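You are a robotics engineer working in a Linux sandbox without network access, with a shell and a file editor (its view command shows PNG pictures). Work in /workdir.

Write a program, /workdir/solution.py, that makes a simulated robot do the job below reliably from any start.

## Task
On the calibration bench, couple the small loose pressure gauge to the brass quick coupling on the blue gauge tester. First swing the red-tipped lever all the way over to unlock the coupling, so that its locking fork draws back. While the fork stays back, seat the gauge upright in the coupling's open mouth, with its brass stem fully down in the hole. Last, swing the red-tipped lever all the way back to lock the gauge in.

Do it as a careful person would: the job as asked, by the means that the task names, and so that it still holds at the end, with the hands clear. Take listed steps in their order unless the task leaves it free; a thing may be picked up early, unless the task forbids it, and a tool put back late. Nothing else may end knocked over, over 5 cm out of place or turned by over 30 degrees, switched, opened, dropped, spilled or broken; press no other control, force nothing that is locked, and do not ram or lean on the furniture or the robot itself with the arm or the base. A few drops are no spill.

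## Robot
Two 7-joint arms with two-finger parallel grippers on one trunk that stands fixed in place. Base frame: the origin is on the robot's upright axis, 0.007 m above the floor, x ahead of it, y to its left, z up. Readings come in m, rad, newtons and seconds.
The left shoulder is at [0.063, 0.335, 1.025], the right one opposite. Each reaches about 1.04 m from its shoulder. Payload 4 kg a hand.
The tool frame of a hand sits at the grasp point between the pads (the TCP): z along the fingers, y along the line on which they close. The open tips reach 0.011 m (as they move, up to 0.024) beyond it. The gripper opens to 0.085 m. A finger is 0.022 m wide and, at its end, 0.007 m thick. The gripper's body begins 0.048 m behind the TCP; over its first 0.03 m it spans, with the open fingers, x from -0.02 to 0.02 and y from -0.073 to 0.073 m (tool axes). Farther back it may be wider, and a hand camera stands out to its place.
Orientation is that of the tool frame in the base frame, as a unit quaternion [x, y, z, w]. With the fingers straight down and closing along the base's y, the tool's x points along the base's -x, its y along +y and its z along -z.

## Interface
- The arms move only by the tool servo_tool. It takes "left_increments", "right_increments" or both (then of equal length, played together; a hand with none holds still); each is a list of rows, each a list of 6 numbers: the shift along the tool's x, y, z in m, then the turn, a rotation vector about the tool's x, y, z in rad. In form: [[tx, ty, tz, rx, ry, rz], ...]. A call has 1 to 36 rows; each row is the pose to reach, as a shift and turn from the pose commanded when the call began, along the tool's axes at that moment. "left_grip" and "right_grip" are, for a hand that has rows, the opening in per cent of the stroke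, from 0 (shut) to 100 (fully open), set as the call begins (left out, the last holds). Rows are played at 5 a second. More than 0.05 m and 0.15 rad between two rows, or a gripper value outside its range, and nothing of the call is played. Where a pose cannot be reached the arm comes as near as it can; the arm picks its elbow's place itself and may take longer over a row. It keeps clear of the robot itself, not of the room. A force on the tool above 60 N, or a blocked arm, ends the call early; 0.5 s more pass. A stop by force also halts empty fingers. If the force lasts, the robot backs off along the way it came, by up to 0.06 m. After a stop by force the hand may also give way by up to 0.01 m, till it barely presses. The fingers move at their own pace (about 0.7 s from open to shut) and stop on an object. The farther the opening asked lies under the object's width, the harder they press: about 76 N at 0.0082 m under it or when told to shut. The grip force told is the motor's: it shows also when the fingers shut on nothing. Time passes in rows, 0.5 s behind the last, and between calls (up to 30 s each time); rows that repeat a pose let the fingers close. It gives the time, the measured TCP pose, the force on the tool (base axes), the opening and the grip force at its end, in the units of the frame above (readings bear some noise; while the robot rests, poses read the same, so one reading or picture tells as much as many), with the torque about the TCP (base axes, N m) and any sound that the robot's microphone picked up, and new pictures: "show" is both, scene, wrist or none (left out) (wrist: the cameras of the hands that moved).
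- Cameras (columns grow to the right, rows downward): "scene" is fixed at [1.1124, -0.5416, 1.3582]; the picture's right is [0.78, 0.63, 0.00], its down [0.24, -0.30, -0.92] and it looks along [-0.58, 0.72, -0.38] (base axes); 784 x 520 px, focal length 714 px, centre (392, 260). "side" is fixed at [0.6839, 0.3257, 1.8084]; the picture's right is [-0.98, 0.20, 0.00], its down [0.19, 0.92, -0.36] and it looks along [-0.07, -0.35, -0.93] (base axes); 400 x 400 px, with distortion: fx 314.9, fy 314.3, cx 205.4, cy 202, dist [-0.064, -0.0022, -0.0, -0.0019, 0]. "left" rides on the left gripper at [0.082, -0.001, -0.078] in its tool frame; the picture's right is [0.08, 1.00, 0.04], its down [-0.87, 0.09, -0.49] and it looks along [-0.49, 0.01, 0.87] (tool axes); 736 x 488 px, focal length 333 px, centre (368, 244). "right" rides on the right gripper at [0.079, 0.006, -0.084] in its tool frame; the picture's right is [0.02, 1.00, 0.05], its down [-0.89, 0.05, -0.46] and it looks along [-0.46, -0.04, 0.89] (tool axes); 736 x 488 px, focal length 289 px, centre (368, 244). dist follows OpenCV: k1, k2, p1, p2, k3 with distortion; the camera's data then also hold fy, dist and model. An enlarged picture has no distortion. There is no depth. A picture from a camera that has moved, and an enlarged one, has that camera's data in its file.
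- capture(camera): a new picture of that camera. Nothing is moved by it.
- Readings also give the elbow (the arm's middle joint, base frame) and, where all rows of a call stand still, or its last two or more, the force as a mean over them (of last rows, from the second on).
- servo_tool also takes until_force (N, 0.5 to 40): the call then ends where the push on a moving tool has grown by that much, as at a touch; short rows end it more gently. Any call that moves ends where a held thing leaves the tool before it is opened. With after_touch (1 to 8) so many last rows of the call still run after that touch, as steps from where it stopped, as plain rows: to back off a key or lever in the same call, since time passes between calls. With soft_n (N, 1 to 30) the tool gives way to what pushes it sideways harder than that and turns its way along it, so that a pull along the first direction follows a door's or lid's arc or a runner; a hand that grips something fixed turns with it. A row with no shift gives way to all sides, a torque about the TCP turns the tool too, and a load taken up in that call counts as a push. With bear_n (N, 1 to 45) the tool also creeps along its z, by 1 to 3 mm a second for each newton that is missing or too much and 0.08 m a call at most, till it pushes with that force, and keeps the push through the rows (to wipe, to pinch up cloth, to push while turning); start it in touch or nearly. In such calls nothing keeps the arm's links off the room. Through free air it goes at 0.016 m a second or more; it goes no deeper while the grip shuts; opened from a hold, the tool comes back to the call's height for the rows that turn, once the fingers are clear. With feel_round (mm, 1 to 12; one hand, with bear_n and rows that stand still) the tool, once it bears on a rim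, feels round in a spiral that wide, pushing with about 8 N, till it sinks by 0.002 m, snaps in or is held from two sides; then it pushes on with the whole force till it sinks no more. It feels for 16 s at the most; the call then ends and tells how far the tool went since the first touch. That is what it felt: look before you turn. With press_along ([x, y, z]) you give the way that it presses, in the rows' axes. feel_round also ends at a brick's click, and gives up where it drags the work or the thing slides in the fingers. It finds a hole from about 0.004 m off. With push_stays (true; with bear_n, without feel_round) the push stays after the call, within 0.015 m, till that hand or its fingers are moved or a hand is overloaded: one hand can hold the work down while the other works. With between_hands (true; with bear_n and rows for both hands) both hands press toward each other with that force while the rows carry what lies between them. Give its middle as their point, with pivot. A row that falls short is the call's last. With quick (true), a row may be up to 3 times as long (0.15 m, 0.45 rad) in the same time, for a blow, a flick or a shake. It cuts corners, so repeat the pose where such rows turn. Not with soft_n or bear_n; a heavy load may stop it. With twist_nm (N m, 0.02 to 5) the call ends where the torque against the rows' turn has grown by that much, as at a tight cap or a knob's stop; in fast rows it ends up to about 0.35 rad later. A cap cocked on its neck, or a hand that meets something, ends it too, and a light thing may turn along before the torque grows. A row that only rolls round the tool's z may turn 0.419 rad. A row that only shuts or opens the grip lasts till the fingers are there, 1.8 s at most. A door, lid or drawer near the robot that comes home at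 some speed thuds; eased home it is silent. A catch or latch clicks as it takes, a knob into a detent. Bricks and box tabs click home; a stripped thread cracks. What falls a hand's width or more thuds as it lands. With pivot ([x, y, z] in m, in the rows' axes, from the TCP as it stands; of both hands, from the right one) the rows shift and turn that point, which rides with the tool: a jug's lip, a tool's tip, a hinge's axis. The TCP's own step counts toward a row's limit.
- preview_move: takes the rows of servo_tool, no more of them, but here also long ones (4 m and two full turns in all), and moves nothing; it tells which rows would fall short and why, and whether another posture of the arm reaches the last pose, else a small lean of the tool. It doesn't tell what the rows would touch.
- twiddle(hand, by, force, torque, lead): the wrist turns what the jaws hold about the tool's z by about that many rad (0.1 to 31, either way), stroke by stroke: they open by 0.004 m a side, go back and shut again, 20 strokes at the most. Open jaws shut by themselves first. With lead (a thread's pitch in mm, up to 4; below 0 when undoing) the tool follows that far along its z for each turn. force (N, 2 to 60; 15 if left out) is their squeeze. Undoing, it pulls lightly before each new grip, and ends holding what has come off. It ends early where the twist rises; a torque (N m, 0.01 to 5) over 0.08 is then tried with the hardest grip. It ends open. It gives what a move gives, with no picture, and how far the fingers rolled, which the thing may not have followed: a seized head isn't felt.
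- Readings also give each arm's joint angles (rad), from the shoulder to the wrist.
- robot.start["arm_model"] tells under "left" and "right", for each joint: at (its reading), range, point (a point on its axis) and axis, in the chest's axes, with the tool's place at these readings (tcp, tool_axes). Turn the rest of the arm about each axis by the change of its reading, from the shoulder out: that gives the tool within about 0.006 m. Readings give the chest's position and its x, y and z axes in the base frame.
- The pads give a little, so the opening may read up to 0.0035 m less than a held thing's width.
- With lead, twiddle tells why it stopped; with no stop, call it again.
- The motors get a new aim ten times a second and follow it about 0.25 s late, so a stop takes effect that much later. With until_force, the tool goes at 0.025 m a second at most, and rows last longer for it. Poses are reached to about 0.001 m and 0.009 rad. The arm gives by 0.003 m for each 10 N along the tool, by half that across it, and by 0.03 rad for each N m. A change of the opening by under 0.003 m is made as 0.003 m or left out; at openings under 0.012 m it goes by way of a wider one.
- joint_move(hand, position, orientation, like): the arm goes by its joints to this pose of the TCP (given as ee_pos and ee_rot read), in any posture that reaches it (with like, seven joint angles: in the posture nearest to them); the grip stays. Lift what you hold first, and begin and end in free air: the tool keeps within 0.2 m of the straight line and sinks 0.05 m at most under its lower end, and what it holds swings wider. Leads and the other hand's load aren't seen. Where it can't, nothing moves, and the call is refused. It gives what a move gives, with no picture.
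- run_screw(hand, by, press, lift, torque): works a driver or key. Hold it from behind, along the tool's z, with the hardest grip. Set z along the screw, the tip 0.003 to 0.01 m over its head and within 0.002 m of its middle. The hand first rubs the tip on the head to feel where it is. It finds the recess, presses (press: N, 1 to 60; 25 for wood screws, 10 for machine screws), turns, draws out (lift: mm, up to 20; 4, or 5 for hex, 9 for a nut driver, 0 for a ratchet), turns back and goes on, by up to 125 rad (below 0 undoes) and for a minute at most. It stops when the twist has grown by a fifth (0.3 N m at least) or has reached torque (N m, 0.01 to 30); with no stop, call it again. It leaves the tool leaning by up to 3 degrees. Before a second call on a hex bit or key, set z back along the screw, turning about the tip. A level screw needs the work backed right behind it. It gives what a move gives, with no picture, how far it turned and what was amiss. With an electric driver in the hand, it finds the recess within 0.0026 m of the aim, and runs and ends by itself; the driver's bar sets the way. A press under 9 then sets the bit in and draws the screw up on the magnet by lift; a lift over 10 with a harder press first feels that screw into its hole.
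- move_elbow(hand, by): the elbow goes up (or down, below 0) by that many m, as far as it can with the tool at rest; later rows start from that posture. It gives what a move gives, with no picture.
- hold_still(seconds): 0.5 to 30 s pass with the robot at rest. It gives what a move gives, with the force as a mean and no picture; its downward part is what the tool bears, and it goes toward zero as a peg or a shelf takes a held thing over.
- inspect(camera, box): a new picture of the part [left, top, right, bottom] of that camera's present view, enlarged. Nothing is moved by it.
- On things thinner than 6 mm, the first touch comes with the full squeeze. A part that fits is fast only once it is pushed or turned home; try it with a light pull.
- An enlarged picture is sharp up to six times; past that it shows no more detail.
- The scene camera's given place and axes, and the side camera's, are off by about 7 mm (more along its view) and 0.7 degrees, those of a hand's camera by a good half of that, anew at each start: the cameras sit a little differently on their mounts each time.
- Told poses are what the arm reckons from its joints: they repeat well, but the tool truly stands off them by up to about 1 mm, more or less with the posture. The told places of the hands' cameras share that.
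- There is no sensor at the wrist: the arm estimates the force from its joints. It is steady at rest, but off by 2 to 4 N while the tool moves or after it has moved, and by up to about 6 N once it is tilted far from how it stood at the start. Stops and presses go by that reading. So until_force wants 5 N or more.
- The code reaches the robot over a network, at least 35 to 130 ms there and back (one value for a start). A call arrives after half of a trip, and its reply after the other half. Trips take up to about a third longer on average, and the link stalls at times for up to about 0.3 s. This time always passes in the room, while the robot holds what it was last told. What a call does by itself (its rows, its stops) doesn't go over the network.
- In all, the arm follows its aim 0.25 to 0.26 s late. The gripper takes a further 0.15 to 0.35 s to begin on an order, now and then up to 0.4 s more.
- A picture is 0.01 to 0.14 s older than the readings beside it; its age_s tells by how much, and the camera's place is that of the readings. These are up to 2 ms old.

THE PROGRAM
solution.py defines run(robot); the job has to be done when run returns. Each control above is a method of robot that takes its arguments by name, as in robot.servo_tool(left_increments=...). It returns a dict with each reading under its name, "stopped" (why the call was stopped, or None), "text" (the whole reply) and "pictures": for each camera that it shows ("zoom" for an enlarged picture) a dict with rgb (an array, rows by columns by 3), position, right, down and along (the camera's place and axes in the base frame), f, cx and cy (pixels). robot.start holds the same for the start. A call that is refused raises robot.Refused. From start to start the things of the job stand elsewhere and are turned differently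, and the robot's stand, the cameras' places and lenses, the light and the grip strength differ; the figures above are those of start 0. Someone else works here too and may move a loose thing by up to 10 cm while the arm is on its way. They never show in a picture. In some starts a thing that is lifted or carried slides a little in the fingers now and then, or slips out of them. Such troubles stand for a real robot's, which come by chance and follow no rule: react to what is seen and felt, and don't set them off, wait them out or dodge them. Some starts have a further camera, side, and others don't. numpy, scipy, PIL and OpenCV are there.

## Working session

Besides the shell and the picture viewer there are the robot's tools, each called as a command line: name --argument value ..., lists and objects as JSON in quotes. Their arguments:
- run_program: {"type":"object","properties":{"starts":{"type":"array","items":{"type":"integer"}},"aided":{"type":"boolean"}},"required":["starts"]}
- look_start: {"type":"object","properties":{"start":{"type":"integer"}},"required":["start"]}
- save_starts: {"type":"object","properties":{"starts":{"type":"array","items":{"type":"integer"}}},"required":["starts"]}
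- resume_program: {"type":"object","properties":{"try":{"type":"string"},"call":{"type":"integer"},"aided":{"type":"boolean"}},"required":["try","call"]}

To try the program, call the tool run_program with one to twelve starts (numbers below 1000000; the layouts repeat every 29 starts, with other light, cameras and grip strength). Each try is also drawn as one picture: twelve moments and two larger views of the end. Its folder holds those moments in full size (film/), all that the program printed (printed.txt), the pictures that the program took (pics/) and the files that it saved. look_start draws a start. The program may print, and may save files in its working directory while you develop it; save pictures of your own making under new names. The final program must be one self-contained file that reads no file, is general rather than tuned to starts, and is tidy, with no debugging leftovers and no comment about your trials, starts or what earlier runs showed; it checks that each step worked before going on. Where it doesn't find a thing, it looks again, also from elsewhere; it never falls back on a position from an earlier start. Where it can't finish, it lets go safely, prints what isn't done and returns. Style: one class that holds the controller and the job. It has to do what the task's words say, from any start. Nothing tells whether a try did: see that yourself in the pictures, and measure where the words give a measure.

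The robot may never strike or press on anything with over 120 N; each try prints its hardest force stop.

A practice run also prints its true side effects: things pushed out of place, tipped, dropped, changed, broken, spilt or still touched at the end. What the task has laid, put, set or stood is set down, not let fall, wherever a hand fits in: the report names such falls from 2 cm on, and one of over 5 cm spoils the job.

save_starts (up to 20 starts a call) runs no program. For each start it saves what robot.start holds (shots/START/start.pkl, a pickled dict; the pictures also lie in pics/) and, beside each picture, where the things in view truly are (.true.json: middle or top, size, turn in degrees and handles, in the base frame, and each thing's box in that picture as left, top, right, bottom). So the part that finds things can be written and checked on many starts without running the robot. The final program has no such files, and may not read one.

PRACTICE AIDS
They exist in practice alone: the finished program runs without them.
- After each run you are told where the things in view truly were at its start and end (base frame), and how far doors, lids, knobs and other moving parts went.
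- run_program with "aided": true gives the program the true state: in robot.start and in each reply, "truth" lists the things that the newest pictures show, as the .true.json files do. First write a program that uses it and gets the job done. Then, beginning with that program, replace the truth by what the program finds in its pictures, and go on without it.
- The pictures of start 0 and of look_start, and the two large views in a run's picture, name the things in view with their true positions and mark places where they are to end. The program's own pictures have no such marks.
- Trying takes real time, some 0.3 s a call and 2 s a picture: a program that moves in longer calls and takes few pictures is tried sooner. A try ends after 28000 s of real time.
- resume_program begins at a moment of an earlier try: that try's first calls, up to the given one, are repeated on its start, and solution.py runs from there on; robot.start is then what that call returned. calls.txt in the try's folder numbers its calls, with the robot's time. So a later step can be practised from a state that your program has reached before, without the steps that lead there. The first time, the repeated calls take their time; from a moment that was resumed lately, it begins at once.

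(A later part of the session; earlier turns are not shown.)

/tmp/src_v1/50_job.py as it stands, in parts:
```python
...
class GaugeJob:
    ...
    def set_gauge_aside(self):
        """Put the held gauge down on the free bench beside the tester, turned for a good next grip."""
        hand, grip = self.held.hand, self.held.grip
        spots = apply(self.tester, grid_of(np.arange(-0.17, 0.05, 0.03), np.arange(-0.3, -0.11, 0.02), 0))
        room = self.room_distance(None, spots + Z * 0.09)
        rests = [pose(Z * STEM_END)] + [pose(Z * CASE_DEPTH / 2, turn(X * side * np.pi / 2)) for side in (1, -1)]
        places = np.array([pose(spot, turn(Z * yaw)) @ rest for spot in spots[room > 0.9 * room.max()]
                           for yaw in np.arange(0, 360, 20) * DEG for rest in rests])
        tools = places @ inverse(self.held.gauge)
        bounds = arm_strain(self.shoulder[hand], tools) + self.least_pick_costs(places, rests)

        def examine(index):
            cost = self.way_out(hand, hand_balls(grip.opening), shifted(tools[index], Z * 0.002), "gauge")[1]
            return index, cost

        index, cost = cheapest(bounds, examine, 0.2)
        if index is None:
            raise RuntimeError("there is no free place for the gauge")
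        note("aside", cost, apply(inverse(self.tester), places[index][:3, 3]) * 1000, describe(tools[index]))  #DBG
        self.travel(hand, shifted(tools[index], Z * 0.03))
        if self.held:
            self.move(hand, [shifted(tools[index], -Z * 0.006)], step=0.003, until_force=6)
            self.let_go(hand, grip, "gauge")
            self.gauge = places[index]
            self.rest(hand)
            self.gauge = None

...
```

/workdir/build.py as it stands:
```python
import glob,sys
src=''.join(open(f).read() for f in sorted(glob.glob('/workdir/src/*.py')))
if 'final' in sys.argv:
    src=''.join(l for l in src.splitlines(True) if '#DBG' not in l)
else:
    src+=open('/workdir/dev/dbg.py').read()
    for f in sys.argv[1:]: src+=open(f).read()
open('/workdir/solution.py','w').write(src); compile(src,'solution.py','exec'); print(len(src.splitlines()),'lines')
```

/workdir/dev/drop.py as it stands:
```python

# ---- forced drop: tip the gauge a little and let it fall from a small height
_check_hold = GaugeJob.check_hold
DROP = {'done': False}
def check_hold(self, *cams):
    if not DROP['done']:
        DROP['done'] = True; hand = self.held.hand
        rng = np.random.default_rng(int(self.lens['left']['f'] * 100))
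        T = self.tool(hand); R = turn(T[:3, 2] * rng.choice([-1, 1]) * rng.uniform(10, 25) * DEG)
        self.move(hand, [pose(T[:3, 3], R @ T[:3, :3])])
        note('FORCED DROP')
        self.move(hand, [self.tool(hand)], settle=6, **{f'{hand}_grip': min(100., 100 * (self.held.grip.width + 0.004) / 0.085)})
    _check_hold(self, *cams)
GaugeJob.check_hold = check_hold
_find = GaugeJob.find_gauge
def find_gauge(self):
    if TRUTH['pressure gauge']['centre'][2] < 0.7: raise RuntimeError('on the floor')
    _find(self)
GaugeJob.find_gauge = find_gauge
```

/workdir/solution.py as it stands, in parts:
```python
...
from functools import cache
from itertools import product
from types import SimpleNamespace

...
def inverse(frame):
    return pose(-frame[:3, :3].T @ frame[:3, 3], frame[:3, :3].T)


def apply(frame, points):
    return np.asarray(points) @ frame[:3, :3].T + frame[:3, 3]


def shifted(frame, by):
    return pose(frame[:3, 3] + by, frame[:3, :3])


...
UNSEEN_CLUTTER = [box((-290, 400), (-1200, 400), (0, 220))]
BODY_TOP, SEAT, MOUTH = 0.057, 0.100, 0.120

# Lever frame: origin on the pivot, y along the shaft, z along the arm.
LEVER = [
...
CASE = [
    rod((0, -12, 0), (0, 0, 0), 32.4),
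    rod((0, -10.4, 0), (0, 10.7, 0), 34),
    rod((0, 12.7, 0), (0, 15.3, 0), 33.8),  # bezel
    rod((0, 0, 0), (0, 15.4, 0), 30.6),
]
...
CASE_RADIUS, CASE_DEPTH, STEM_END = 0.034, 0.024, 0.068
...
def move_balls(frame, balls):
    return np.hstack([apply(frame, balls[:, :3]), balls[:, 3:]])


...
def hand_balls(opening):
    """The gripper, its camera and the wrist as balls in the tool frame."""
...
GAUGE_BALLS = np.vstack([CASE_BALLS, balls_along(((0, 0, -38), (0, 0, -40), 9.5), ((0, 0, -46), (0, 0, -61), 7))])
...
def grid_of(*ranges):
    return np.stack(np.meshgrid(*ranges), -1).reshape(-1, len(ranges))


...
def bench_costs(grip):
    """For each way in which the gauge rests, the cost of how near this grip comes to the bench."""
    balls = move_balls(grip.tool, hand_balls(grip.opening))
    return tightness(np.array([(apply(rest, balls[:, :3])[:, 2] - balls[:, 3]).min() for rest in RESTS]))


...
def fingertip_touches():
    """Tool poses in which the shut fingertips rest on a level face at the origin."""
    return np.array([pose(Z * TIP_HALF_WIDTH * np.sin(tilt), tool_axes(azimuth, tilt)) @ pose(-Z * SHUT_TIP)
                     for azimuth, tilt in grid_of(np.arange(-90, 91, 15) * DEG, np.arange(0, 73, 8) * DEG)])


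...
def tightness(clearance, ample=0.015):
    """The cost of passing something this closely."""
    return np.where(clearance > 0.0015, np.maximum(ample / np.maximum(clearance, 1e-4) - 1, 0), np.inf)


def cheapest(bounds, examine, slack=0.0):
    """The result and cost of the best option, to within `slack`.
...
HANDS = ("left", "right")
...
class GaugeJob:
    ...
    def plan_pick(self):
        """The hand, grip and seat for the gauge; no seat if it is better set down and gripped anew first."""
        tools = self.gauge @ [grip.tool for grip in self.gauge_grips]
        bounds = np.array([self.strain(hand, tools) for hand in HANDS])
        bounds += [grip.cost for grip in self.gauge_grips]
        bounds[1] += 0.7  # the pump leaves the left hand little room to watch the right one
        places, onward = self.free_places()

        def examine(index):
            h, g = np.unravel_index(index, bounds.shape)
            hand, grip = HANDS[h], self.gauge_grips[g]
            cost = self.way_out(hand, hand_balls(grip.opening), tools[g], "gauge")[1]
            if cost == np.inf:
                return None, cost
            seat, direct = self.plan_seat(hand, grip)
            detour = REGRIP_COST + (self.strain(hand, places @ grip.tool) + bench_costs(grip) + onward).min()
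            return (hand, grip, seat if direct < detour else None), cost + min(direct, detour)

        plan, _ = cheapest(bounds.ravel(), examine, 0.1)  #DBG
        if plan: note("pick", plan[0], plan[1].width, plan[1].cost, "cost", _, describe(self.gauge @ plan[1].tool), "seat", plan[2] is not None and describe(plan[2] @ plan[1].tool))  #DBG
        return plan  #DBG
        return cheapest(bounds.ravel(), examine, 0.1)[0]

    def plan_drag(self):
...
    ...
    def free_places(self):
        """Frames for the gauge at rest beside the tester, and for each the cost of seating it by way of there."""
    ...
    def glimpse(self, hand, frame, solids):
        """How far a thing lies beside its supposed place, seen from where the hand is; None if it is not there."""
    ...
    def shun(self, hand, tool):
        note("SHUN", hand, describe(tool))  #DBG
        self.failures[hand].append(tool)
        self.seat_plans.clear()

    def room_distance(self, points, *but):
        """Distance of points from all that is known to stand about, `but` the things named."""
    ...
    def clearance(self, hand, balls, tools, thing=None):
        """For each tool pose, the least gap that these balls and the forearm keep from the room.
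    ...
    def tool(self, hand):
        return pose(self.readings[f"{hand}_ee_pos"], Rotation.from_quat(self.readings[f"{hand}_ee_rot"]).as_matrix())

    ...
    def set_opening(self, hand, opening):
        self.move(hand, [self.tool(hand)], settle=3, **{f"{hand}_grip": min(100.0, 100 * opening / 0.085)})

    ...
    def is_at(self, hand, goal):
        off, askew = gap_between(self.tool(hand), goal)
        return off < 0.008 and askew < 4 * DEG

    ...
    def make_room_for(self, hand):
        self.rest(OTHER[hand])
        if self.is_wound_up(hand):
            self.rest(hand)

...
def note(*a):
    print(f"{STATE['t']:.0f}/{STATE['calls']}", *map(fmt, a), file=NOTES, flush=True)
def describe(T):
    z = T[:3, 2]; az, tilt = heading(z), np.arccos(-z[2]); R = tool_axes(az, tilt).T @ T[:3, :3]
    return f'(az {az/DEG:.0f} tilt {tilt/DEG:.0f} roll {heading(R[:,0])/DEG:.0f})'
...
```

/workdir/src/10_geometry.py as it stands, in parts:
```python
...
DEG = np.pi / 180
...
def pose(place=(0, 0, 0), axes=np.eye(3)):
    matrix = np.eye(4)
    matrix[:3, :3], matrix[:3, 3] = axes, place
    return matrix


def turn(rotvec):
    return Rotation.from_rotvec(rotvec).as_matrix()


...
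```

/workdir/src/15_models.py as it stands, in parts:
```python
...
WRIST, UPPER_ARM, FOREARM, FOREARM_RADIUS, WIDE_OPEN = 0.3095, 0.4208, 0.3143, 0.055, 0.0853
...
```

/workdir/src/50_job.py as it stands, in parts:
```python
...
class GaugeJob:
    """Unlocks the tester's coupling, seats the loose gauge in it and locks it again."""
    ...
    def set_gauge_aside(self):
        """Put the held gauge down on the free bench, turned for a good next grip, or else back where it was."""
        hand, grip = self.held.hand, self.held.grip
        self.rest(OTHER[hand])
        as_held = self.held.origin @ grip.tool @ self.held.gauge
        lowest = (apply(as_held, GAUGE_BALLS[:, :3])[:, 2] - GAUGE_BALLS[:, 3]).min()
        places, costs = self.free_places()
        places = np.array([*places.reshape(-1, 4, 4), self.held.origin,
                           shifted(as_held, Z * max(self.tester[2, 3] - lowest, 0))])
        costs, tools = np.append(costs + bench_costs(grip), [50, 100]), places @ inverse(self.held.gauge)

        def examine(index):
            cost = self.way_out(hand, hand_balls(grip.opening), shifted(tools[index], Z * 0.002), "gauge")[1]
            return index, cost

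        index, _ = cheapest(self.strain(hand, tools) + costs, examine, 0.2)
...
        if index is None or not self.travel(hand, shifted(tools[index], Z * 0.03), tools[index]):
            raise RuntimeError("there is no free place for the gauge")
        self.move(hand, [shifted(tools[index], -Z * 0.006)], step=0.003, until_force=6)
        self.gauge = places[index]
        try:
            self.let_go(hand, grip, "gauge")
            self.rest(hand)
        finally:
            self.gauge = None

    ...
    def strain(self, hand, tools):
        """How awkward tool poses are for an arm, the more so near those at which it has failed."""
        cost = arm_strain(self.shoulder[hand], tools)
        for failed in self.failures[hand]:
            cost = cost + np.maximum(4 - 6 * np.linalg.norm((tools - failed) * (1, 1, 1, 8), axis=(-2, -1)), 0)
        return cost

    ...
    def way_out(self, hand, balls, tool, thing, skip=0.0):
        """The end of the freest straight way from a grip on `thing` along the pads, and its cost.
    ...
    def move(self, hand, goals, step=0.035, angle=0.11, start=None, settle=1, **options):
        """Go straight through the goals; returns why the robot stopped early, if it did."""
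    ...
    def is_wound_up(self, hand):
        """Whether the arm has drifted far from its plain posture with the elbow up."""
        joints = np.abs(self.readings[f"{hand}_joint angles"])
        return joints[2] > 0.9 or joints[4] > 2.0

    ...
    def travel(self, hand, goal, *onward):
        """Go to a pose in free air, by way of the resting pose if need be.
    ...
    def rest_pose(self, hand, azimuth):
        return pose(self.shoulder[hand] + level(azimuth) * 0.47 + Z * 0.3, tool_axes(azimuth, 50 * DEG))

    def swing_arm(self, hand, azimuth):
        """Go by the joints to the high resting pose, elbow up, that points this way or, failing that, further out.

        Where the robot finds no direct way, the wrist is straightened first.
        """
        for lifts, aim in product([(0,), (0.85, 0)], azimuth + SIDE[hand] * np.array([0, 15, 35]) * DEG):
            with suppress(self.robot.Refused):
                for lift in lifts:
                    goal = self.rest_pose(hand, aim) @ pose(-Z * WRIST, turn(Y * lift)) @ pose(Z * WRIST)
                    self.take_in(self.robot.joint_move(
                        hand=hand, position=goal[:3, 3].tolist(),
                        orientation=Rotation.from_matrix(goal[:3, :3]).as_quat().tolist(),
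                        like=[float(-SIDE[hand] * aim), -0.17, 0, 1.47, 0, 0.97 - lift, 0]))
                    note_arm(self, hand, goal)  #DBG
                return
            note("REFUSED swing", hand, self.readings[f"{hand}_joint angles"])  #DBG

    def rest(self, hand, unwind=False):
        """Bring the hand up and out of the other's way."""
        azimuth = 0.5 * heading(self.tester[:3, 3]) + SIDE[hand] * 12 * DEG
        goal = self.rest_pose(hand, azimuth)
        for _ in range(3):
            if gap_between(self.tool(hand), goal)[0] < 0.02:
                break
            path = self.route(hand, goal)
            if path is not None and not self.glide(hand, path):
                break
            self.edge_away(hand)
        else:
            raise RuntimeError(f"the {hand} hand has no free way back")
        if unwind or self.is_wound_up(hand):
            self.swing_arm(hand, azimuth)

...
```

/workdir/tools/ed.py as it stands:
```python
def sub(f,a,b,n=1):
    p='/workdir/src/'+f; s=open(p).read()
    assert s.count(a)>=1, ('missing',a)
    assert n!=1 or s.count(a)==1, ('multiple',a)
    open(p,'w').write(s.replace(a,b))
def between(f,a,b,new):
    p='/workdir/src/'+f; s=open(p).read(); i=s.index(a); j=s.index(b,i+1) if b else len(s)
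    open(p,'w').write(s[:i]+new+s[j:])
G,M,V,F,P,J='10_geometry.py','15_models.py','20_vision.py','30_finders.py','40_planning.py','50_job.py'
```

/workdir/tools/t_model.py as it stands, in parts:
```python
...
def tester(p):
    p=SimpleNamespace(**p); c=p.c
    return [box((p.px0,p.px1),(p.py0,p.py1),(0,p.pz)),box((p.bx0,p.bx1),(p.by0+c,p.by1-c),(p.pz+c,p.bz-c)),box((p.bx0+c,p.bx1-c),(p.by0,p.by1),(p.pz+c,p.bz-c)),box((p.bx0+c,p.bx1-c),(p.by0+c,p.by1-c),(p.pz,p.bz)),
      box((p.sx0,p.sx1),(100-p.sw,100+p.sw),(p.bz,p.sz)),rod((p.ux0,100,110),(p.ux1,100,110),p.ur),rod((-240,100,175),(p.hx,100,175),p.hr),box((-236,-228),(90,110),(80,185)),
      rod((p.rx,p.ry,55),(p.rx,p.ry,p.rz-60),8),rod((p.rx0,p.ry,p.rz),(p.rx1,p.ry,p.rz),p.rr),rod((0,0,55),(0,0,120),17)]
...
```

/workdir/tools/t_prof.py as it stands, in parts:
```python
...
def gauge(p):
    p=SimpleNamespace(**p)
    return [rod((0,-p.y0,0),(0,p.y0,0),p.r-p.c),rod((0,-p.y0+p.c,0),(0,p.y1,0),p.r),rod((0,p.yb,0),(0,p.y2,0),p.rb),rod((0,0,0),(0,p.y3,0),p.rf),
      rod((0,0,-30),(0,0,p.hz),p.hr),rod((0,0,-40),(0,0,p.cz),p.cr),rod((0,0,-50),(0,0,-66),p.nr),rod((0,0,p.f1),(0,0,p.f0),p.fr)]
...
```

```bash
cd /workdir && python3 - <<'EOF'
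import glob,re,collections
rows=[]
for f in sorted(glob.glob('runs/0*/notes.txt')):
    cur=None; pick=None
    for l in open(f):
        w=l.split()
        if len(w)<2: continue
        if w[1]=='pick': pick=w[2:5]
        if w[1]=='hold':
            try: o,F=float(w[2]),float(w[3])
            except: continue
            cur=None
            if o>0.021: cur=[f[5:-10],w[0],o,F,pick,'ok']; rows.append(cur)
        if cur and 'FORCED DROP' in l: cur[-1]='forced'
        if cur and ('LOST' in l or 'slipped out' in l) and cur[-1]=='ok': cur[-1]='LOST '+w[0]
for r in rows:
    if 'LOST' in r[-1]: print(r)
c=collections.Counter((round(r[2],2)>0.04,r[3]>50,r[-1][:4]) for r in rows); print(sorted(c.items()))
EOF
grep -n -B8 "slipped out" runs/014_start4/notes.txt | cut -c1-150 | head -14
```

```text
['014_start4', '178/85', 0.0239, 41.9, ['left', '0.024', '0'], 'LOST 180/86']
['023_start25', '376/192', 0.024, 27.5, ['left', '0.024', '0'], 'LOST 378/193']
['028_start34', '243/119', 0.024, 24.6, ['left', '0.024', '0'], 'LOST 247/123']
['030_start206', '473/256', 0.0241, 30.8, ['left', '0.024', '0'], 'LOST 474/257']
['031_start206', '281/151', 0.0241, 31.2, ['left', '0.024', '0'], 'LOST 282/152']
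['034_start217', '198/102', 0.024, 37.7, ['left', '0.024', '0'], 'LOST 199/103']
['034_start224', '173/97', 0.024, 44.9, ['left', '0.024', '0'], 'LOST 178/102']
['040_start248', '454/119', 0.0681, 30.0, ['right', '0.068', '4.2'], 'LOST 460/124']
[((False, False, 'LOST'), 7), ((False, False, 'forc'), 15), ((False, False, 'ok'), 41), ((False, True, 'forc'), 2), ((False, True, 'ok'), 10), ((True, False, 'LOST'), 1), ((True, False, 'forc'), 5), ((True, False, 'ok'), 43), ((True, True, 'ok'), 3)]
55-149/76 pick left 0.024 0 cost 0.423 (az -41 tilt 60 roll 0) seat (az -14 tilt 60 roll -0)
56-164/78   arm right [-0.2 -0.2 -0.0 1.5 -0.0 1.0 0.0] elbow z 144.0 off 0.47 0.335
57-173/82   arm left [0.2 1.0 -0.5 1.2 0.9 0.0 -0.5] elbow z 126.2 off 3.2 0.461
58-173/83 last look gauge 0.622 [-1.3 -0.4 -0.4]
59-178/85 hold 0.0239 41.9 [1.9 -2.3 0.0] [-0.4 -0.2 -0.3]
60-180/86 LOST stopped in row 7 (left hand): the held thing left the tool; the commanded pose is now the measured one 0 st position: [-0.0, -0.0, 1.02
61-chest axes: [[1.0, 0.0, 0.0], [0.0, 1.0, 0.0], [0.0, 0.0, 1.0]]
62-stopped in row 7 (left hand): the held thing left the tool; the commanded pose is now the measured one {'name': 'pressure gauge', 'centre': [0.623,
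63:185/88 SETBACK the gauge slipped out of the fingers
```

```bash
cd /workdir && cat > dev/e9.py <<'EOF'

def run(robot):
    j = GaugeJob.__new__(GaugeJob); j.robot = robot; j.readings = dict(robot.start); j.held = None
    j.shoulder = {'right': np.array([0.0604, -0.3354, 1.0247])}
    j.swing_arm('right', -10 * DEG)
    print(open('notes.txt').read(), j.readings['t'], j.readings['right_finger_force'], j.readings['right_opening'])
EOF
python3 build.py dev/e9.py
```

```text
1711 lines
```

resume_program --try "038_start248" --call 264

```text
start 248: the program ran to its end; ended at 483 s after 6 calls; force stops 0; side effects: gauge is still touched; picture: runs/041_start248/film.png
truly, at the start (base frame, m): gauge comparator port lock middle [0.852, 0.007, 0.943], turned to 80.0 degrees (shut 0.0, open 80.0); pressure gauge middle [0.949, -0.071, 0.903], turned -104.0 degrees; gauge comparator test port top [0.883, 0.064, 0.952], turned -88.0 degrees; gauge comparator screw pump middle [0.625, 0.157, 0.994], turned to -0.0 degrees (shut 0.0, open 3600.0)
truly, at the end (base frame, m): gauge comparator port lock middle [0.884, 0.008, 0.97], turned to 0.1 degrees (shut 0.0, open 80.0); pressure gauge middle [0.532, -0.429, 1.311], turned -140.0 degrees; gauge comparator test port top [0.883, 0.064, 0.952], turned -88.0 degrees; temperature probe middle [0.725, -0.391, 0.93], turned -88.0 degrees; temperature probe middle [0.723, -0.321, 0.93], turned -88.0 degrees; temperature probe middle [0.721, -0.251, 0.93], turned -88.0 degrees
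truly, parts that move: gauge comparator port lock turns from 0 (shut) to 80 (open) degrees: 80 at the start, 0.1 to 80 on the way, 0.1 at the end; gauge comparator screw pump turns from 0 (shut) to 3600 (open) degrees: -0 at the start, -0 to -0 on the way, -0 at the end
0/0 REFUSED swing right [1.7 0.3 2.5 1.5 2.5 -1.1 -2.6]
0/0 REFUSED swing right [1.7 0.3 2.5 1.5 2.5 -1.1 -2.6]
0/0 REFUSED swing right [1.7 0.3 2.5 1.5 2.5 -1.1 -2.6]
0/0 REFUSED swing right [1.7 0.3 2.5 1.5 2.5 -1.1 -2.6]
0/0 REFUSED swing right [1.7 0.3 2.5 1.5 2.5 -1.1 -2.6]
0/0 REFUSED swing right [1.7 0.3 2.5 1.5 2.5 -1.1 -2.6]
 482.9 27.8 0.0675
```

```bash
cd /workdir && cat > dev/e9.py <<'EOF'

def run(robot):
    j = GaugeJob.__new__(GaugeJob); j.robot = robot; r = j.readings = dict(robot.start); j.held = None
    j.shoulder = {'right': np.array([0.0604, -0.3354, 1.0247])}
    hand, aim = 'right', -10 * DEG
    def show(tag): print(tag, r['t'], np.round(r['right_joint angles'], 2), np.round(r['right_ee_pos'], 3), r['right_finger_force'])
    def goal_of(lift): return j.rest_pose(hand, aim) @ pose(-Z * WRIST, turn(Y * lift)) @ pose(Z * WRIST)
    def jm(tag, lift, roll):
        goal = goal_of(lift)
        try:
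            r.update(robot.joint_move(hand=hand, position=goal[:3, 3].tolist(), orientation=Rotation.from_matrix(goal[:3, :3]).as_quat().tolist(),
                     like=[float(aim), -0.17, 0, 1.47, roll, 0.97 - lift, -roll])); show(tag); return True
        except robot.Refused as e: print(tag, 'REFUSED', e)
    if not jm('straight, unrolled', 0.97, 0):
        if not jm('straight', 0.97, r['right_joint angles'][4]):
            j.move(hand, [goal_of(0.97)]); show('servo')
        if not jm('rest', 0, 0):
            jm('unroll', 0.97, 0)
    jm('rest', 0, 0)
EOF
python3 build.py dev/e9.py
```

```text
1724 lines
```

resume_program --try "038_start248" --call 264

```text
start 248: the program ran to its end; ended at 497 s after 5 calls; force stops 0; side effects: gauge is still touched; picture: runs/042_start248/film.png
truly, at the start (base frame, m): gauge comparator port lock middle [0.852, 0.007, 0.943], turned to 80.0 degrees (shut 0.0, open 80.0); pressure gauge middle [0.949, -0.071, 0.903], turned -104.0 degrees; gauge comparator test port top [0.883, 0.064, 0.952], turned -88.0 degrees; gauge comparator screw pump middle [0.625, 0.157, 0.994], turned to -0.0 degrees (shut 0.0, open 3600.0)
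truly, at the end (base frame, m): gauge comparator port lock middle [0.884, 0.008, 0.97], turned to 0.1 degrees (shut 0.0, open 80.0); pressure gauge middle [0.6, -0.441, 1.606], turned -122.0 degrees; gauge comparator test port top [0.883, 0.064, 0.952], turned -88.0 degrees
truly, parts that move: gauge comparator port lock turns from 0 (shut) to 80 (open) degrees: 80 at the start, 0.1 to 80 on the way, 0.1 at the end; gauge comparator screw pump turns from 0 (shut) to 3600 (open) degrees: -0 at the start, -0 to -0 on the way, -0 at the end
straight, unrolled REFUSED it found no way there; nothing moved
straight 490.6 [-0.06 -0.17  0.1   1.47  1.91  0.   -1.88] [ 0.583 -0.428  1.606] 23.2
rest REFUSED it found no way there; nothing moved
unroll 496.8 [-0.07 -0.17  0.1   1.47  1.91  0.   -1.88] [ 0.583 -0.428  1.607] 22.5
rest REFUSED it found no way there; nothing moved
```

```bash
cd /workdir && cat > /tmp/e.py <<'EOF'
from ed import *
old=open('/workdir/dev/src_v1/50_job.py').read()
between(J, "    def swing_arm(self, hand, azimuth):", "    def rest(self, hand", old[old.index("    def swing_arm(self"):old.index("    def rest(self, hand")])
sub(G, "from itertools import product\n", "")
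sub(J, "joints[4] > 2.0", "joints[4] > np.pi / 2")
between(J, "        costs, tools = np.append(costs + bench_costs(grip)", "        self.move(hand, [shifted(tools[index], -Z * 0.006)]", '''        tools = places @ inverse(self.held.gauge)

        def examine(index):
            cost = self.way_out(hand, hand_balls(grip.opening), shifted(tools[index], Z * 0.002), "gauge")[1]
            return index, cost

        for elsewhere in (costs + bench_costs(grip), costs + np.inf):
            index, _ = cheapest(self.strain(hand, tools) + np.append(elsewhere, [50, 100]), examine, 0.2)
            if index is not None: note("aside", _, apply(inverse(self.tester), places[index][:3, 3]) * 1000, describe(tools[index]))  #DBG
            if index is not None and self.travel(hand, shifted(tools[index], Z * 0.03), tools[index]):
                break
        else:
            raise RuntimeError("there is no free place for the gauge")
''')
EOF
cd tools && python3 - < /tmp/e.py; cd .. && python3 build.py final && grep -n "def plan_drag" -A110 solution.py | sed -n 1,45p; grep -n "def set_gauge_aside" -A32 solution.py
```

```text
1602 lines
990:    def plan_drag(self):
991-        """The hand and its first and last pose to draw the lying gauge toward the free bench."""
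992-        shifts = grid_of(np.arange(-0.14, 0.141, 0.02), np.arange(-0.14, 0.141, 0.02), 0)
993-        remaining = cKDTree(self.free_places()[0][:, 1, :3, 3]).query(self.gauge[:3, 3] + shifts)[0]
994-        ways = shifts[:, None] * np.linspace(0, 1, 9)[:, None]
995-        balls = move_balls(shifted(self.gauge, Z * 0.003), GAUGE_BALLS)
996-        room = (self.room_distance(balls[:, :3] + ways[:, :, None], "gauge") - balls[:, 3]).min(2)
997-        remaining[(room.min(1) < min(room[0, 0], 0.002) - 0.001) | (np.linalg.norm(shifts, axis=1) < 0.025)] = np.inf
998-        tools = pose(self.gauge[:3, 3] + Z * CASE_DEPTH / 2) @ fingertip_touches()
999-        bounds = np.array([self.strain(hand, tools) for hand in HANDS])[..., None] + 100 * remaining
1000-
1001-        def examine(index):
1002-            h, t, w = np.unravel_index(index, bounds.shape)
1003-            hand, path = HANDS[h], np.array([shifted(tools[t], step) for step in ways[w]])
1004-            cost = (self.strain(hand, path) + tightness(self.clearance(hand, hand_balls(0), path, "gauge"))).max()
1005-            if cost < np.inf:
1006-                cost += max(self.way_out(hand, hand_balls(0), tool, "gauge")[1] for tool in path[[0, -1]])
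1007-            return (hand, path[0], path[-1]), cost
1008-
1009-        plan = cheapest(bounds.ravel(), examine, 3)[0] if abs(self.gauge[2, 1]) > 0.9 else None
1010-        if plan is None:
1011-            raise RuntimeError("no grip on the gauge is free")
1012-        return plan
1013-
1014-    def drag_gauge(self):
1015-        """Draw a gauge that lies out of every grip into the open, with the shut fingertips on its case."""
1016-        try:
1017-            hand, first, last = self.plan_drag()
1018-            self.make_room_for(hand)
1019-            self.set_opening(hand, 0)
1020-            if (self.travel(hand, self.way_out(hand, hand_balls(0), first, "gauge")[0], first, last)
1021-                    and self.glimpse(hand, self.gauge, CASE) is not None):
1022-                self.move(hand, [shifted(first, Z * 0.01)], step=0.005, until_force=10)
1023-                self.move(hand, [shifted(first, -Z * 0.008)], step=0.001, until_force=6, settle=0)
1024-                if self.is_at(hand, first):
1025-                    self.move(hand, [shifted(self.tool(hand), (last - first)[:3, 3])], step=0.008,
1026-                              bear_n=10, press_along=(-first[2, :3]).tolist())
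1027-                clear = shifted(self.tool(hand), Z * 0.01)
1028-                self.move(hand, [clear, self.way_out(hand, hand_balls(0), clear, "gauge")[0]], step=0.005)
1029-        finally:
1030-            self.gauge = None
1031-
1032-    def pick_gauge(self, hand, grip):
1033-        """Take the gauge and lift it a little; tells whether the hand then holds it."""
1034-        taken = self.take_hold(hand, grip, self.gauge, CASE, "gauge")
1125:    def set_gauge_aside(self):
1126-        """Put the held gauge down on the free bench, turned for a good next grip, or else back where it was."""
1127-        hand, grip = self.held.hand, self.held.grip
1128-        self.rest(OTHER[hand])
1129-        as_held = self.held.origin @ grip.tool @ self.held.gauge
1130-        lowest = (apply(as_held, GAUGE_BALLS[:, :3])[:, 2] - GAUGE_BALLS[:, 3]).min()
1131-        places, costs = self.free_places()
1132-        places = np.array([*places.reshape(-1, 4, 4), self.held.origin,
1133-                           shifted(as_held, Z * max(self.tester[2, 3] - lowest, 0))])
1134-        tools = places @ inverse(self.held.gauge)
1135-
1136-        def examine(index):
1137-            cost = self.way_out(hand, hand_balls(grip.opening), shifted(tools[index], Z * 0.002), "gauge")[1]
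1138-            return index, cost
1139-
1140-        for elsewhere in (costs + bench_costs(grip), costs + np.inf):
1141-            index, _ = cheapest(self.strain(hand, tools) + np.append(elsewhere, [50, 100]), examine, 0.2)
1142-            if index is not None and self.travel(hand, shifted(tools[index], Z * 0.03), tools[index]):
1143-                break
1144-        else:
1145-            raise RuntimeError("there is no free place for the gauge")
1146-        self.move(hand, [shifted(tools[index], -Z * 0.006)], step=0.003, until_force=6)
1147-        self.gauge = places[index]
1148-        try:
1149-            self.let_go(hand, grip, "gauge")
1150-            self.rest(hand)
1151-        finally:
1152-            self.gauge = None
1153-
1154-    def free_places(self):
1155-        """Frames for the gauge at rest beside the tester, and for each the cost of seating it by way of there."""
1156-        spots = apply(self.tester, grid_of(np.arange(-0.17, 0.05, 0.03), np.arange(-0.3, -0.11, 0.02), 0))
1157-        room = self.room_distance(spots + Z * 0.09, "gauge")
```

```bash
cd /workdir && cat > /tmp/e.py <<'EOF'
from ed import *
between(J, "    def plan_drag(self):", "    def pick_gauge", '''    def plan_drag(self):
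        """The hand and its first and last pose for drawing the lying gauge toward the free bench, if there are any."""
        middle = self.gauge[:3, 3]
        shifts = grid_of(np.linspace(-0.14, 0.14, 15), np.linspace(-0.14, 0.14, 15), 0)
        on_bench = apply(inverse(self.tester), middle + shifts)[:, 0] > BENCH_FRONT
        ways = shifts[on_bench & (np.linalg.norm(shifts, axis=1) > 0.025), None] * np.linspace(0, 1, 9)[:, None]
        balls = move_balls(shifted(self.gauge, Z * 0.003), GAUGE_BALLS)
        room = (self.room_distance(balls[:, :3] + ways[:, :, None], "gauge") - balls[:, 3]).min(2)
        ways = ways[room.min(1) > np.minimum(room[:, 0], 0.002) - 0.001]
        remaining = cKDTree(self.free_places()[0][:, 1, :3, 3]).query(middle + ways[:, -1])[0]
        tools = pose(middle + Z * CASE_DEPTH / 2) @ fingertip_touches()
        bounds = np.array([self.strain(hand, tools) for hand in HANDS])[..., None] + 100 * remaining

        def examine(index):
            h, t, w = np.unravel_index(index, bounds.shape)
            hand, path = HANDS[h], np.array([shifted(tools[t], step) for step in ways[w]])
            cost = (self.strain(hand, path) + tightness(self.clearance(hand, hand_balls(0), path, "gauge"))).max()
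            if cost < np.inf:
                cost += max(self.way_out(hand, hand_balls(0), tool, "gauge")[1] for tool in path[[0, -1]])
            return (hand, path[0], path[-1]), cost

        return cheapest(bounds.ravel(), examine, 3)[0]

    def drag_gauge(self):
        """Draw a gauge that lies flat and out of every grip into the open, with the shut fingertips on its case."""
        plan = self.plan_drag() if self.gauge[2, 3] - self.tester[2, 3] < CASE_DEPTH else None
        if plan is None:
            self.gauge = None
            raise RuntimeError("no grip on the gauge is free")
        hand, first, last = plan
        note("drag", hand, (last - first)[:3, 3] * 1000, describe(first))  #DBG
        self.make_room_for(hand)
        self.set_opening(hand, 0)
        ready = (self.travel(hand, self.way_out(hand, hand_balls(0), first, "gauge")[0], first, last)
                 and self.glimpse(hand, self.gauge, CASE) is not None)
        self.gauge = None
        self.shun(hand, first)  # if it takes another pull, that one begins otherwise
        if ready:
            self.move(hand, [shifted(first, Z * 0.01), shifted(first, -Z * 0.01)], step=0.0015, until_force=6, settle=0)
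            note("touch", (self.tool(hand) - first)[:3, 3] * 1000, self.readings[f"{hand}_ft_force"])  #DBG
            if self.is_at(hand, first):
                self.move(hand, [shifted(self.tool(hand), (last - first)[:3, 3])], step=0.008,
                          bear_n=10, press_along=(-first[2, :3]).tolist())
                note("dragged", (self.tool(hand) - last)[:3, 3] * 1000, self.readings[f"{hand}_ft_force"])  #DBG
            clear = shifted(self.tool(hand), Z * 0.01)
            self.move(hand, [clear, self.way_out(hand, hand_balls(0), clear, "gauge")[0]], step=0.005)

''')
sub(J, "            self.move(hand, [shifted(first, Z * 0.01), shifted(first, -Z * 0.01)], step=0.0015, until_force=6, settle=0)\n",
"""            self.move(hand, [shifted(first, Z * 0.01)], step=0.005, until_force=10)
            self.move(hand, [shifted(first, -Z * 0.01)], step=0.001, until_force=6, settle=0)
""")
sub(J, '"""The hand, grip and seat for the gauge; no seat if it is better set down and gripped anew first."""',
       '"""The hand, grip and seat for the gauge, if a grip is free; no seat if it is better set down on the way."""')
sub(M, "BODY_TOP, SEAT, MOUTH = 0.057, 0.100, 0.120\n", "BODY_TOP, SEAT, MOUTH = 0.057, 0.100, 0.120\nBENCH_FRONT = -0.21  # the least x at which a thing is still well on the bench\n")
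EOF
cd tools && python3 - < /tmp/e.py; cd .. && python3 build.py final && python3 tools/lint.py; awk 'length>120' solution.py; python3 build.py dev/drop.py
```

```text
1606 lines
undefined trouble
1726 lines
```

run_program --starts '[201,202,204,207,215,219]' --aided true

```text
start 201: the program ran to its end; ended at 588 s after 283 calls; force stops 0; side effects: none; picture: runs/043_start201/film.png
truly, at the start (base frame, m): gauge comparator port lock middle [0.875, 0.077, 0.943], turned to 80.0 degrees (shut 0.0, open 80.0); pressure gauge middle [0.921, -0.102, 0.903], turned -40.0 degrees; gauge comparator test port top [0.903, 0.136, 0.952], turned -85.0 degrees; gauge comparator screw pump middle [0.641, 0.215, 0.995], turned to -0.0 degrees (shut 0.0, open 3600.0); temperature probe middle [0.777, -0.18, 0.93], turned -61.0 degrees; temperature probe middle [0.783, -0.246, 0.93], turned -104.0 degrees; temperature probe middle [0.769, -0.326, 0.93], turned -85.0 degrees
truly, at the end (base frame, m): gauge comparator port lock middle [0.875, 0.077, 0.943], turned to 79.9 degrees (shut 0.0, open 80.0); pressure gauge middle [0.904, 0.136, 1.003], turned 114.0 degrees; gauge comparator test port top [0.903, 0.136, 0.952], turned -85.0 degrees; temperature probe middle [0.769, -0.326, 0.93], turned -85.0 degrees; gauge comparator screw pump middle [0.641, 0.215, 0.995], turned to 0.0 degrees (shut 0.0, open 3600.0)
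truly, parts that move: gauge comparator port lock turns from 0 (shut) to 80 (open) degrees: 80 at the start, -0 to 80 on the way, 79.9 at the end; gauge comparator screw pump turns from 0 (shut) to 3600 (open) degrees: -0 at the start, -0 to -0 on the way, 0 at the end; dry block calibrator power switch turns from 0 (shut) to 56 (open) degrees: -0 at the start, -0 to -0 on the way, -0 at the end; dry block calibrator heat knob turns from 0 (shut) to 120 (open) degrees: 0 at the start, 0 to 0 on the way, 0 at the end; gauge comparator locking fork slides from 0 (shut) to 18 (open) mm: 18 at the start, -0 to 18 on the way, 18 at the end; calibration bench gauges drawer slides from 0 (shut) to 326 (open) mm: 0 at the start, 0 to 0 on the way, 0 at the end; gauge comparator vent valve turns from 0 (shut) to 90 (open) degrees: 0 at the start, 0 to 0 on the way, 0 at the end; calibration bench sensors drawer slides from 0 (shut) to 326 (open) mm: 45.1 at the start, 45.1 to 45.1 on the way, 45.1 at the end

start 202: the program ran to its end; ended at 400 s after 224 calls; force stops 0; side effects: none; picture: runs/043_start202/film.png
truly, at the start (base frame, m): gauge comparator port lock middle [0.892, -0.089, 0.933], turned to 80.0 degrees (shut 0.0, open 80.0); pressure gauge middle [0.927, -0.222, 0.893], turned 136.0 degrees; gauge comparator test port top [0.929, -0.036, 0.942], turned -94.0 degrees; temperature probe middle [0.714, -0.28, 0.92], turned -79.0 degrees; gauge comparator screw pump middle [0.682, 0.084, 0.984], turned to -0.0 degrees (shut 0.0, open 3600.0); temperature probe middle [0.702, -0.403, 0.92], turned -109.0 degrees
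truly, at the end (base frame, m): gauge comparator port lock middle [0.892, -0.089, 0.933], turned to 80.0 degrees (shut 0.0, open 80.0); pressure gauge middle [0.928, -0.036, 0.993], turned 116.0 degrees; gauge comparator test port top [0.929, -0.036, 0.942], turned -94.0 degrees; temperature probe middle [0.702, -0.403, 0.92], turned -109.0 degrees; temperature probe middle [0.716, -0.5, 0.92], turned -100.0 degrees; temperature probe middle [0.714, -0.28, 0.92], turned -79.0 degrees
truly, parts that move: gauge comparator port lock turns from 0 (shut) to 80 (open) degrees: 80 at the start, -0 to 80 on the way, 80 at the end; gauge comparator screw pump turns from 0 (shut) to 3600 (open) degrees: -0 at the start, -0 to -0 on the way, -0 at the end; dry block calibrator power switch turns from 0 (shut) to 56 (open) degrees: -0 at the start, -0 to -0 on the way, -0 at the end; dry block calibrator heat knob turns from 0 (shut) to 120 (open) degrees: 0 at the start, 0 to 0 on the way, 0 at the end; gauge comparator locking fork slides from 0 (shut) to 18 (open) mm: 18 at the start, -0 to 18 on the way, 18 at the end; calibration bench gauges drawer slides from 0 (shut) to 326 (open) mm: 56 at the start, 56 to 56 on the way, 56 at the end; gauge comparator vent valve turns from 0 (shut) to 90 (open) degrees: 0 at the start, 0 to 0 on the way, 0 at the end; calibration bench sensors drawer slides from 0 (shut) to 326 (open) mm: 0 at the start, 0 to 0 on the way, 0 at the end

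start 204: the program ran to its end; ended at 946 s after 511 calls; force stops 0; side effects: none; picture: runs/043_start204/film.png
truly, at the start (base frame, m): gauge comparator port lock middle [0.812, 0.179, 0.933], turned to 80.0 degrees (shut 0.0, open 80.0); pressure gauge middle [0.838, 0.128, 0.893], turned 21.0 degrees; gauge comparator test port top [0.841, 0.237, 0.942], turned -86.0 degrees; gauge comparator screw pump middle [0.58, 0.321, 0.984], turned to -0.0 degrees (shut 0.0, open 3600.0); temperature probe middle [0.691, -0.083, 0.92], turned -86.0 degrees; temperature probe middle [0.696, -0.153, 0.92], turned -86.0 degrees; temperature probe middle [0.7, -0.223, 0.92], turned -86.0 degrees
truly, at the end (base frame, m): gauge comparator port lock middle [0.812, 0.179, 0.933], turned to 80.0 degrees (shut 0.0, open 80.0); pressure gauge middle [0.841, 0.237, 0.993], turned -38.0 degrees; gauge comparator test port top [0.841, 0.237, 0.942], turned -86.0 degrees; gauge comparator screw pump middle [0.58, 0.321, 0.984], turned to -0.0 degrees (shut 0.0, open 3600.0); temperature probe middle [0.7, -0.223, 0.92], turned -86.0 degrees
truly, parts that move: gauge comparator port lock turns from 0 (shut) to 80 (open) degrees: 80 at the start, -0 to 80 on the way, 80 at the end; gauge comparator screw pump turns from 0 (shut) to 3600 (open) degrees: -0 at the start, -0 to -0 on the way, -0 at the end; gauge comparator locking fork slides from 0 (shut) to 18 (open) mm: 18 at the start, -0 to 18 on the way, 18 at the end; gauge comparator vent valve turns from 0 (shut) to 90 (open) degrees: 0 at the start, 0 to 0 on the way, 0 at the end; dry block calibrator power switch turns from 0 (shut) to 56 (open) degrees: -0 at the start, -0 to -0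 on the way, -0 at the end; dry block calibrator heat knob turns from 0 (shut) to 120 (open) degrees: 0 at the start, 0 to 0 on the way, 0 at the end; calibration bench gauges drawer slides from 0 (shut) to 326 (open) mm: 0 at the start, 0 to 0 on the way, 0 at the end; calibration bench sensors drawer slides from 0 (shut) to 326 (open) mm: 0 at the start, 0 to 0 on the way, 0 at the end

start 207: the program ran to its end; ended at 427 s after 245 calls; force stops 0; side effects: none; picture: runs/043_start207/film.png
truly, at the start (base frame, m): gauge comparator port lock middle [0.887, 0.018, 0.944], turned to 80.0 degrees (shut 0.0, open 80.0); pressure gauge middle [0.847, -0.135, 0.905], turned -41.0 degrees; gauge comparator test port top [0.914, 0.077, 0.954], turned -84.0 degrees; gauge comparator screw pump middle [0.651, 0.151, 0.996], turned to -0.0 degrees (shut 0.0, open 3600.0); temperature probe middle [0.761, -0.315, 0.932], turned -96.0 degrees; temperature probe middle [0.805, -0.229, 0.932], turned -86.0 degrees; gauge comparator vent valve middle [0.778, 0.275, 0.922], turned to 0.0 degrees (shut 0.0, open 90.0); temperature probe middle [0.768, -0.387, 0.932], turned -75.0 degrees
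truly, at the end (base frame, m): gauge comparator port lock middle [0.887, 0.018, 0.944], turned to 80.0 degrees (shut 0.0, open 80.0); pressure gauge middle [0.914, 0.077, 1.005], turned -103.0 degrees; gauge comparator test port top [0.914, 0.077, 0.954], turned -84.0 degrees; temperature probe middle [0.768, -0.387, 0.932], turned -75.0 degrees; temperature probe middle [0.761, -0.315, 0.932], turned -96.0 degrees
truly, parts that move: gauge comparator port lock turns from 0 (shut) to 80 (open) degrees: 80 at the start, -0 to 80 on the way, 80 at the end; gauge comparator screw pump turns from 0 (shut) to 3600 (open) degrees: -0 at the start, -0 to -0 on the way, -0 at the end; gauge comparator vent valve turns from 0 (shut) to 90 (open) degrees: 0 at the start, 0 to 0 on the way, 0 at the end; dry block calibrator power switch turns from 0 (shut) to 56 (open) degrees: -0 at the start, -0 to -0 on the way, -0 at the end; gauge comparator locking fork slides from 0 (shut) to 18 (open) mm: 18 at the start, -0 to 18 on the way, 18 at the end; dry block calibrator heat knob turns from 0 (shut) to 120 (open) degrees: 0 at the start, 0 to 0 on the way, 0 at the end; calibration bench gauges drawer slides from 0 (shut) to 326 (open) mm: 61 at the start, 61 to 61 on the way, 61 at the end; calibration bench sensors drawer slides from 0 (shut) to 326 (open) mm: 0 at the start, 0 to 0 on the way, 0 at the end

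start 215: the program ran to its end; ended at 695 s after 358 calls; force stops 0; side effects: none; picture: runs/043_start215/film.png
truly, at the start (base frame, m): gauge comparator port lock middle [0.802, 0.116, 0.947], turned to 80.0 degrees (shut 0.0, open 80.0); pressure gauge middle [0.782, -0.116, 0.907], turned 107.0 degrees; gauge comparator test port top [0.828, 0.175, 0.956], turned -84.0 degrees; gauge comparator screw pump middle [0.564, 0.247, 0.998], turned to -0.0 degrees (shut 0.0, open 3600.0); temperature probe middle [0.667, -0.194, 0.934], turned -40.0 degrees; temperature probe middle [0.712, -0.121, 0.934], turned -59.0 degrees; gauge comparator vent valve middle [0.69, 0.371, 0.924], turned to 0.0 degrees (shut 0.0, open 90.0); temperature probe middle [0.708, -0.291, 0.934], turned -84.0 degrees
truly, at the end (base frame, m): gauge comparator port lock middle [0.834, 0.119, 0.974], turned to 0.0 degrees (shut 0.0, open 80.0); pressure gauge middle [0.767, -0.149, 0.883], turned 109.0 degrees; gauge comparator test port top [0.828, 0.175, 0.956], turned -84.0 degrees; temperature probe middle [0.708, -0.291, 0.934], turned -84.0 degrees; gauge comparator screw pump middle [0.564, 0.247, 0.998], turned to -0.0 degrees (shut 0.0, open 3600.0); temperature probe middle [0.667, -0.194, 0.934], turned -40.0 degrees
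truly, parts that move: gauge comparator port lock turns from 0 (shut) to 80 (open) degrees: 80 at the start, -0 to 80 on the way, 0 at the end; gauge comparator screw pump turns from 0 (shut) to 3600 (open) degrees: -0 at the start, -0 to -0 on the way, -0 at the end; gauge comparator vent valve turns from 0 (shut) to 90 (open) degrees: 0 at the start, 0 to 0 on the way, 0 at the end; dry block calibrator power switch turns from 0 (shut) to 56 (open) degrees: -0 at the start, -0 to -0 on the way, -0 at the end; dry block calibrator heat knob turns from 0 (shut) to 120 (open) degrees: 0 at the start, 0 to 0 on the way, 0 at the end; gauge comparator locking fork slides from 0 (shut) to 18 (open) mm: 18 at the start, -0 to 18 on the way, 0 at the end; calibration bench gauges drawer slides from 0 (shut) to 326 (open) mm: 0 at the start, 0 to 0 on the way, 0 at the end; calibration bench sensors drawer slides from 0 (shut) to 326 (open) mm: 45.4 at the start, 45.4 to 45.4 on the way, 45.4 at the end
Not done: seating the gauge, locking the gauge in (no grip on the gauge is free).

start 219: the program ran to its end; ended at 516 s after 287 calls; force stops 0; side effects: none; picture: runs/043_start219/film.png
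truly, at the start (base frame, m): gauge comparator port lock middle [0.852, 0.007, 0.943], turned to 80.0 degrees (shut 0.0, open 80.0); pressure gauge middle [0.949, -0.071, 0.903], turned -104.0 degrees; gauge comparator test port top [0.883, 0.064, 0.952], turned -88.0 degrees; temperature probe middle [0.721, -0.251, 0.93], turned -88.0 degrees; gauge comparator screw pump middle [0.625, 0.157, 0.994], turned to -0.0 degrees (shut 0.0, open 3600.0); temperature probe middle [0.723, -0.321, 0.93], turned -88.0 degrees; temperature probe middle [0.725, -0.391, 0.93], turned -88.0 degrees
truly, at the end (base frame, m): gauge comparator port lock middle [0.884, 0.008, 0.97], turned to 0.0 degrees (shut 0.0, open 80.0); pressure gauge middle [1.085, -0.123, 0.864], turned 63.0 degrees; gauge comparator test port top [0.883, 0.064, 0.952], turned -88.0 degrees; temperature probe middle [0.725, -0.391, 0.93], turned -88.0 degrees; temperature probe middle [0.723, -0.321, 0.93], turned -88.0 degrees; temperature probe middle [0.721, -0.251, 0.93], turned -88.0 degrees
truly, parts that move: gauge comparator port lock turns from 0 (shut) to 80 (open) degrees: 80 at the start, -0 to 80 on the way, 0 at the end; gauge comparator screw pump turns from 0 (shut) to 3600 (open) degrees: -0 at the start, -0 to -0 on the way, -0 at the end; dry block calibrator power switch turns from 0 (shut) to 56 (open) degrees: -0 at the start, -0 to -0 on the way, -0 at the end; dry block calibrator heat knob turns from 0 (shut) to 120 (open) degrees: 0 at the start, 0 to 0 on the way, 0 at the end; gauge comparator locking fork slides from 0 (shut) to 18 (open) mm: 18 at the start, 0 to 18 on the way, 0 at the end; gauge comparator vent valve turns from 0 (shut) to 90 (open) degrees: 0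 at the start, 0 to 0 on the way, 0 at the end; vibration calibrator power switch turns from 0 (shut) to 56 (open) degrees: -0 at the start, -0 to -0 on the way, -0 at the end; calibration bench gauges drawer slides from 0 (shut) to 326 (open) mm: 0 at the start, 0 to 0 on the way, 0 at the end
Not done: seating the gauge, locking the gauge in (no grip on the gauge is free).
```

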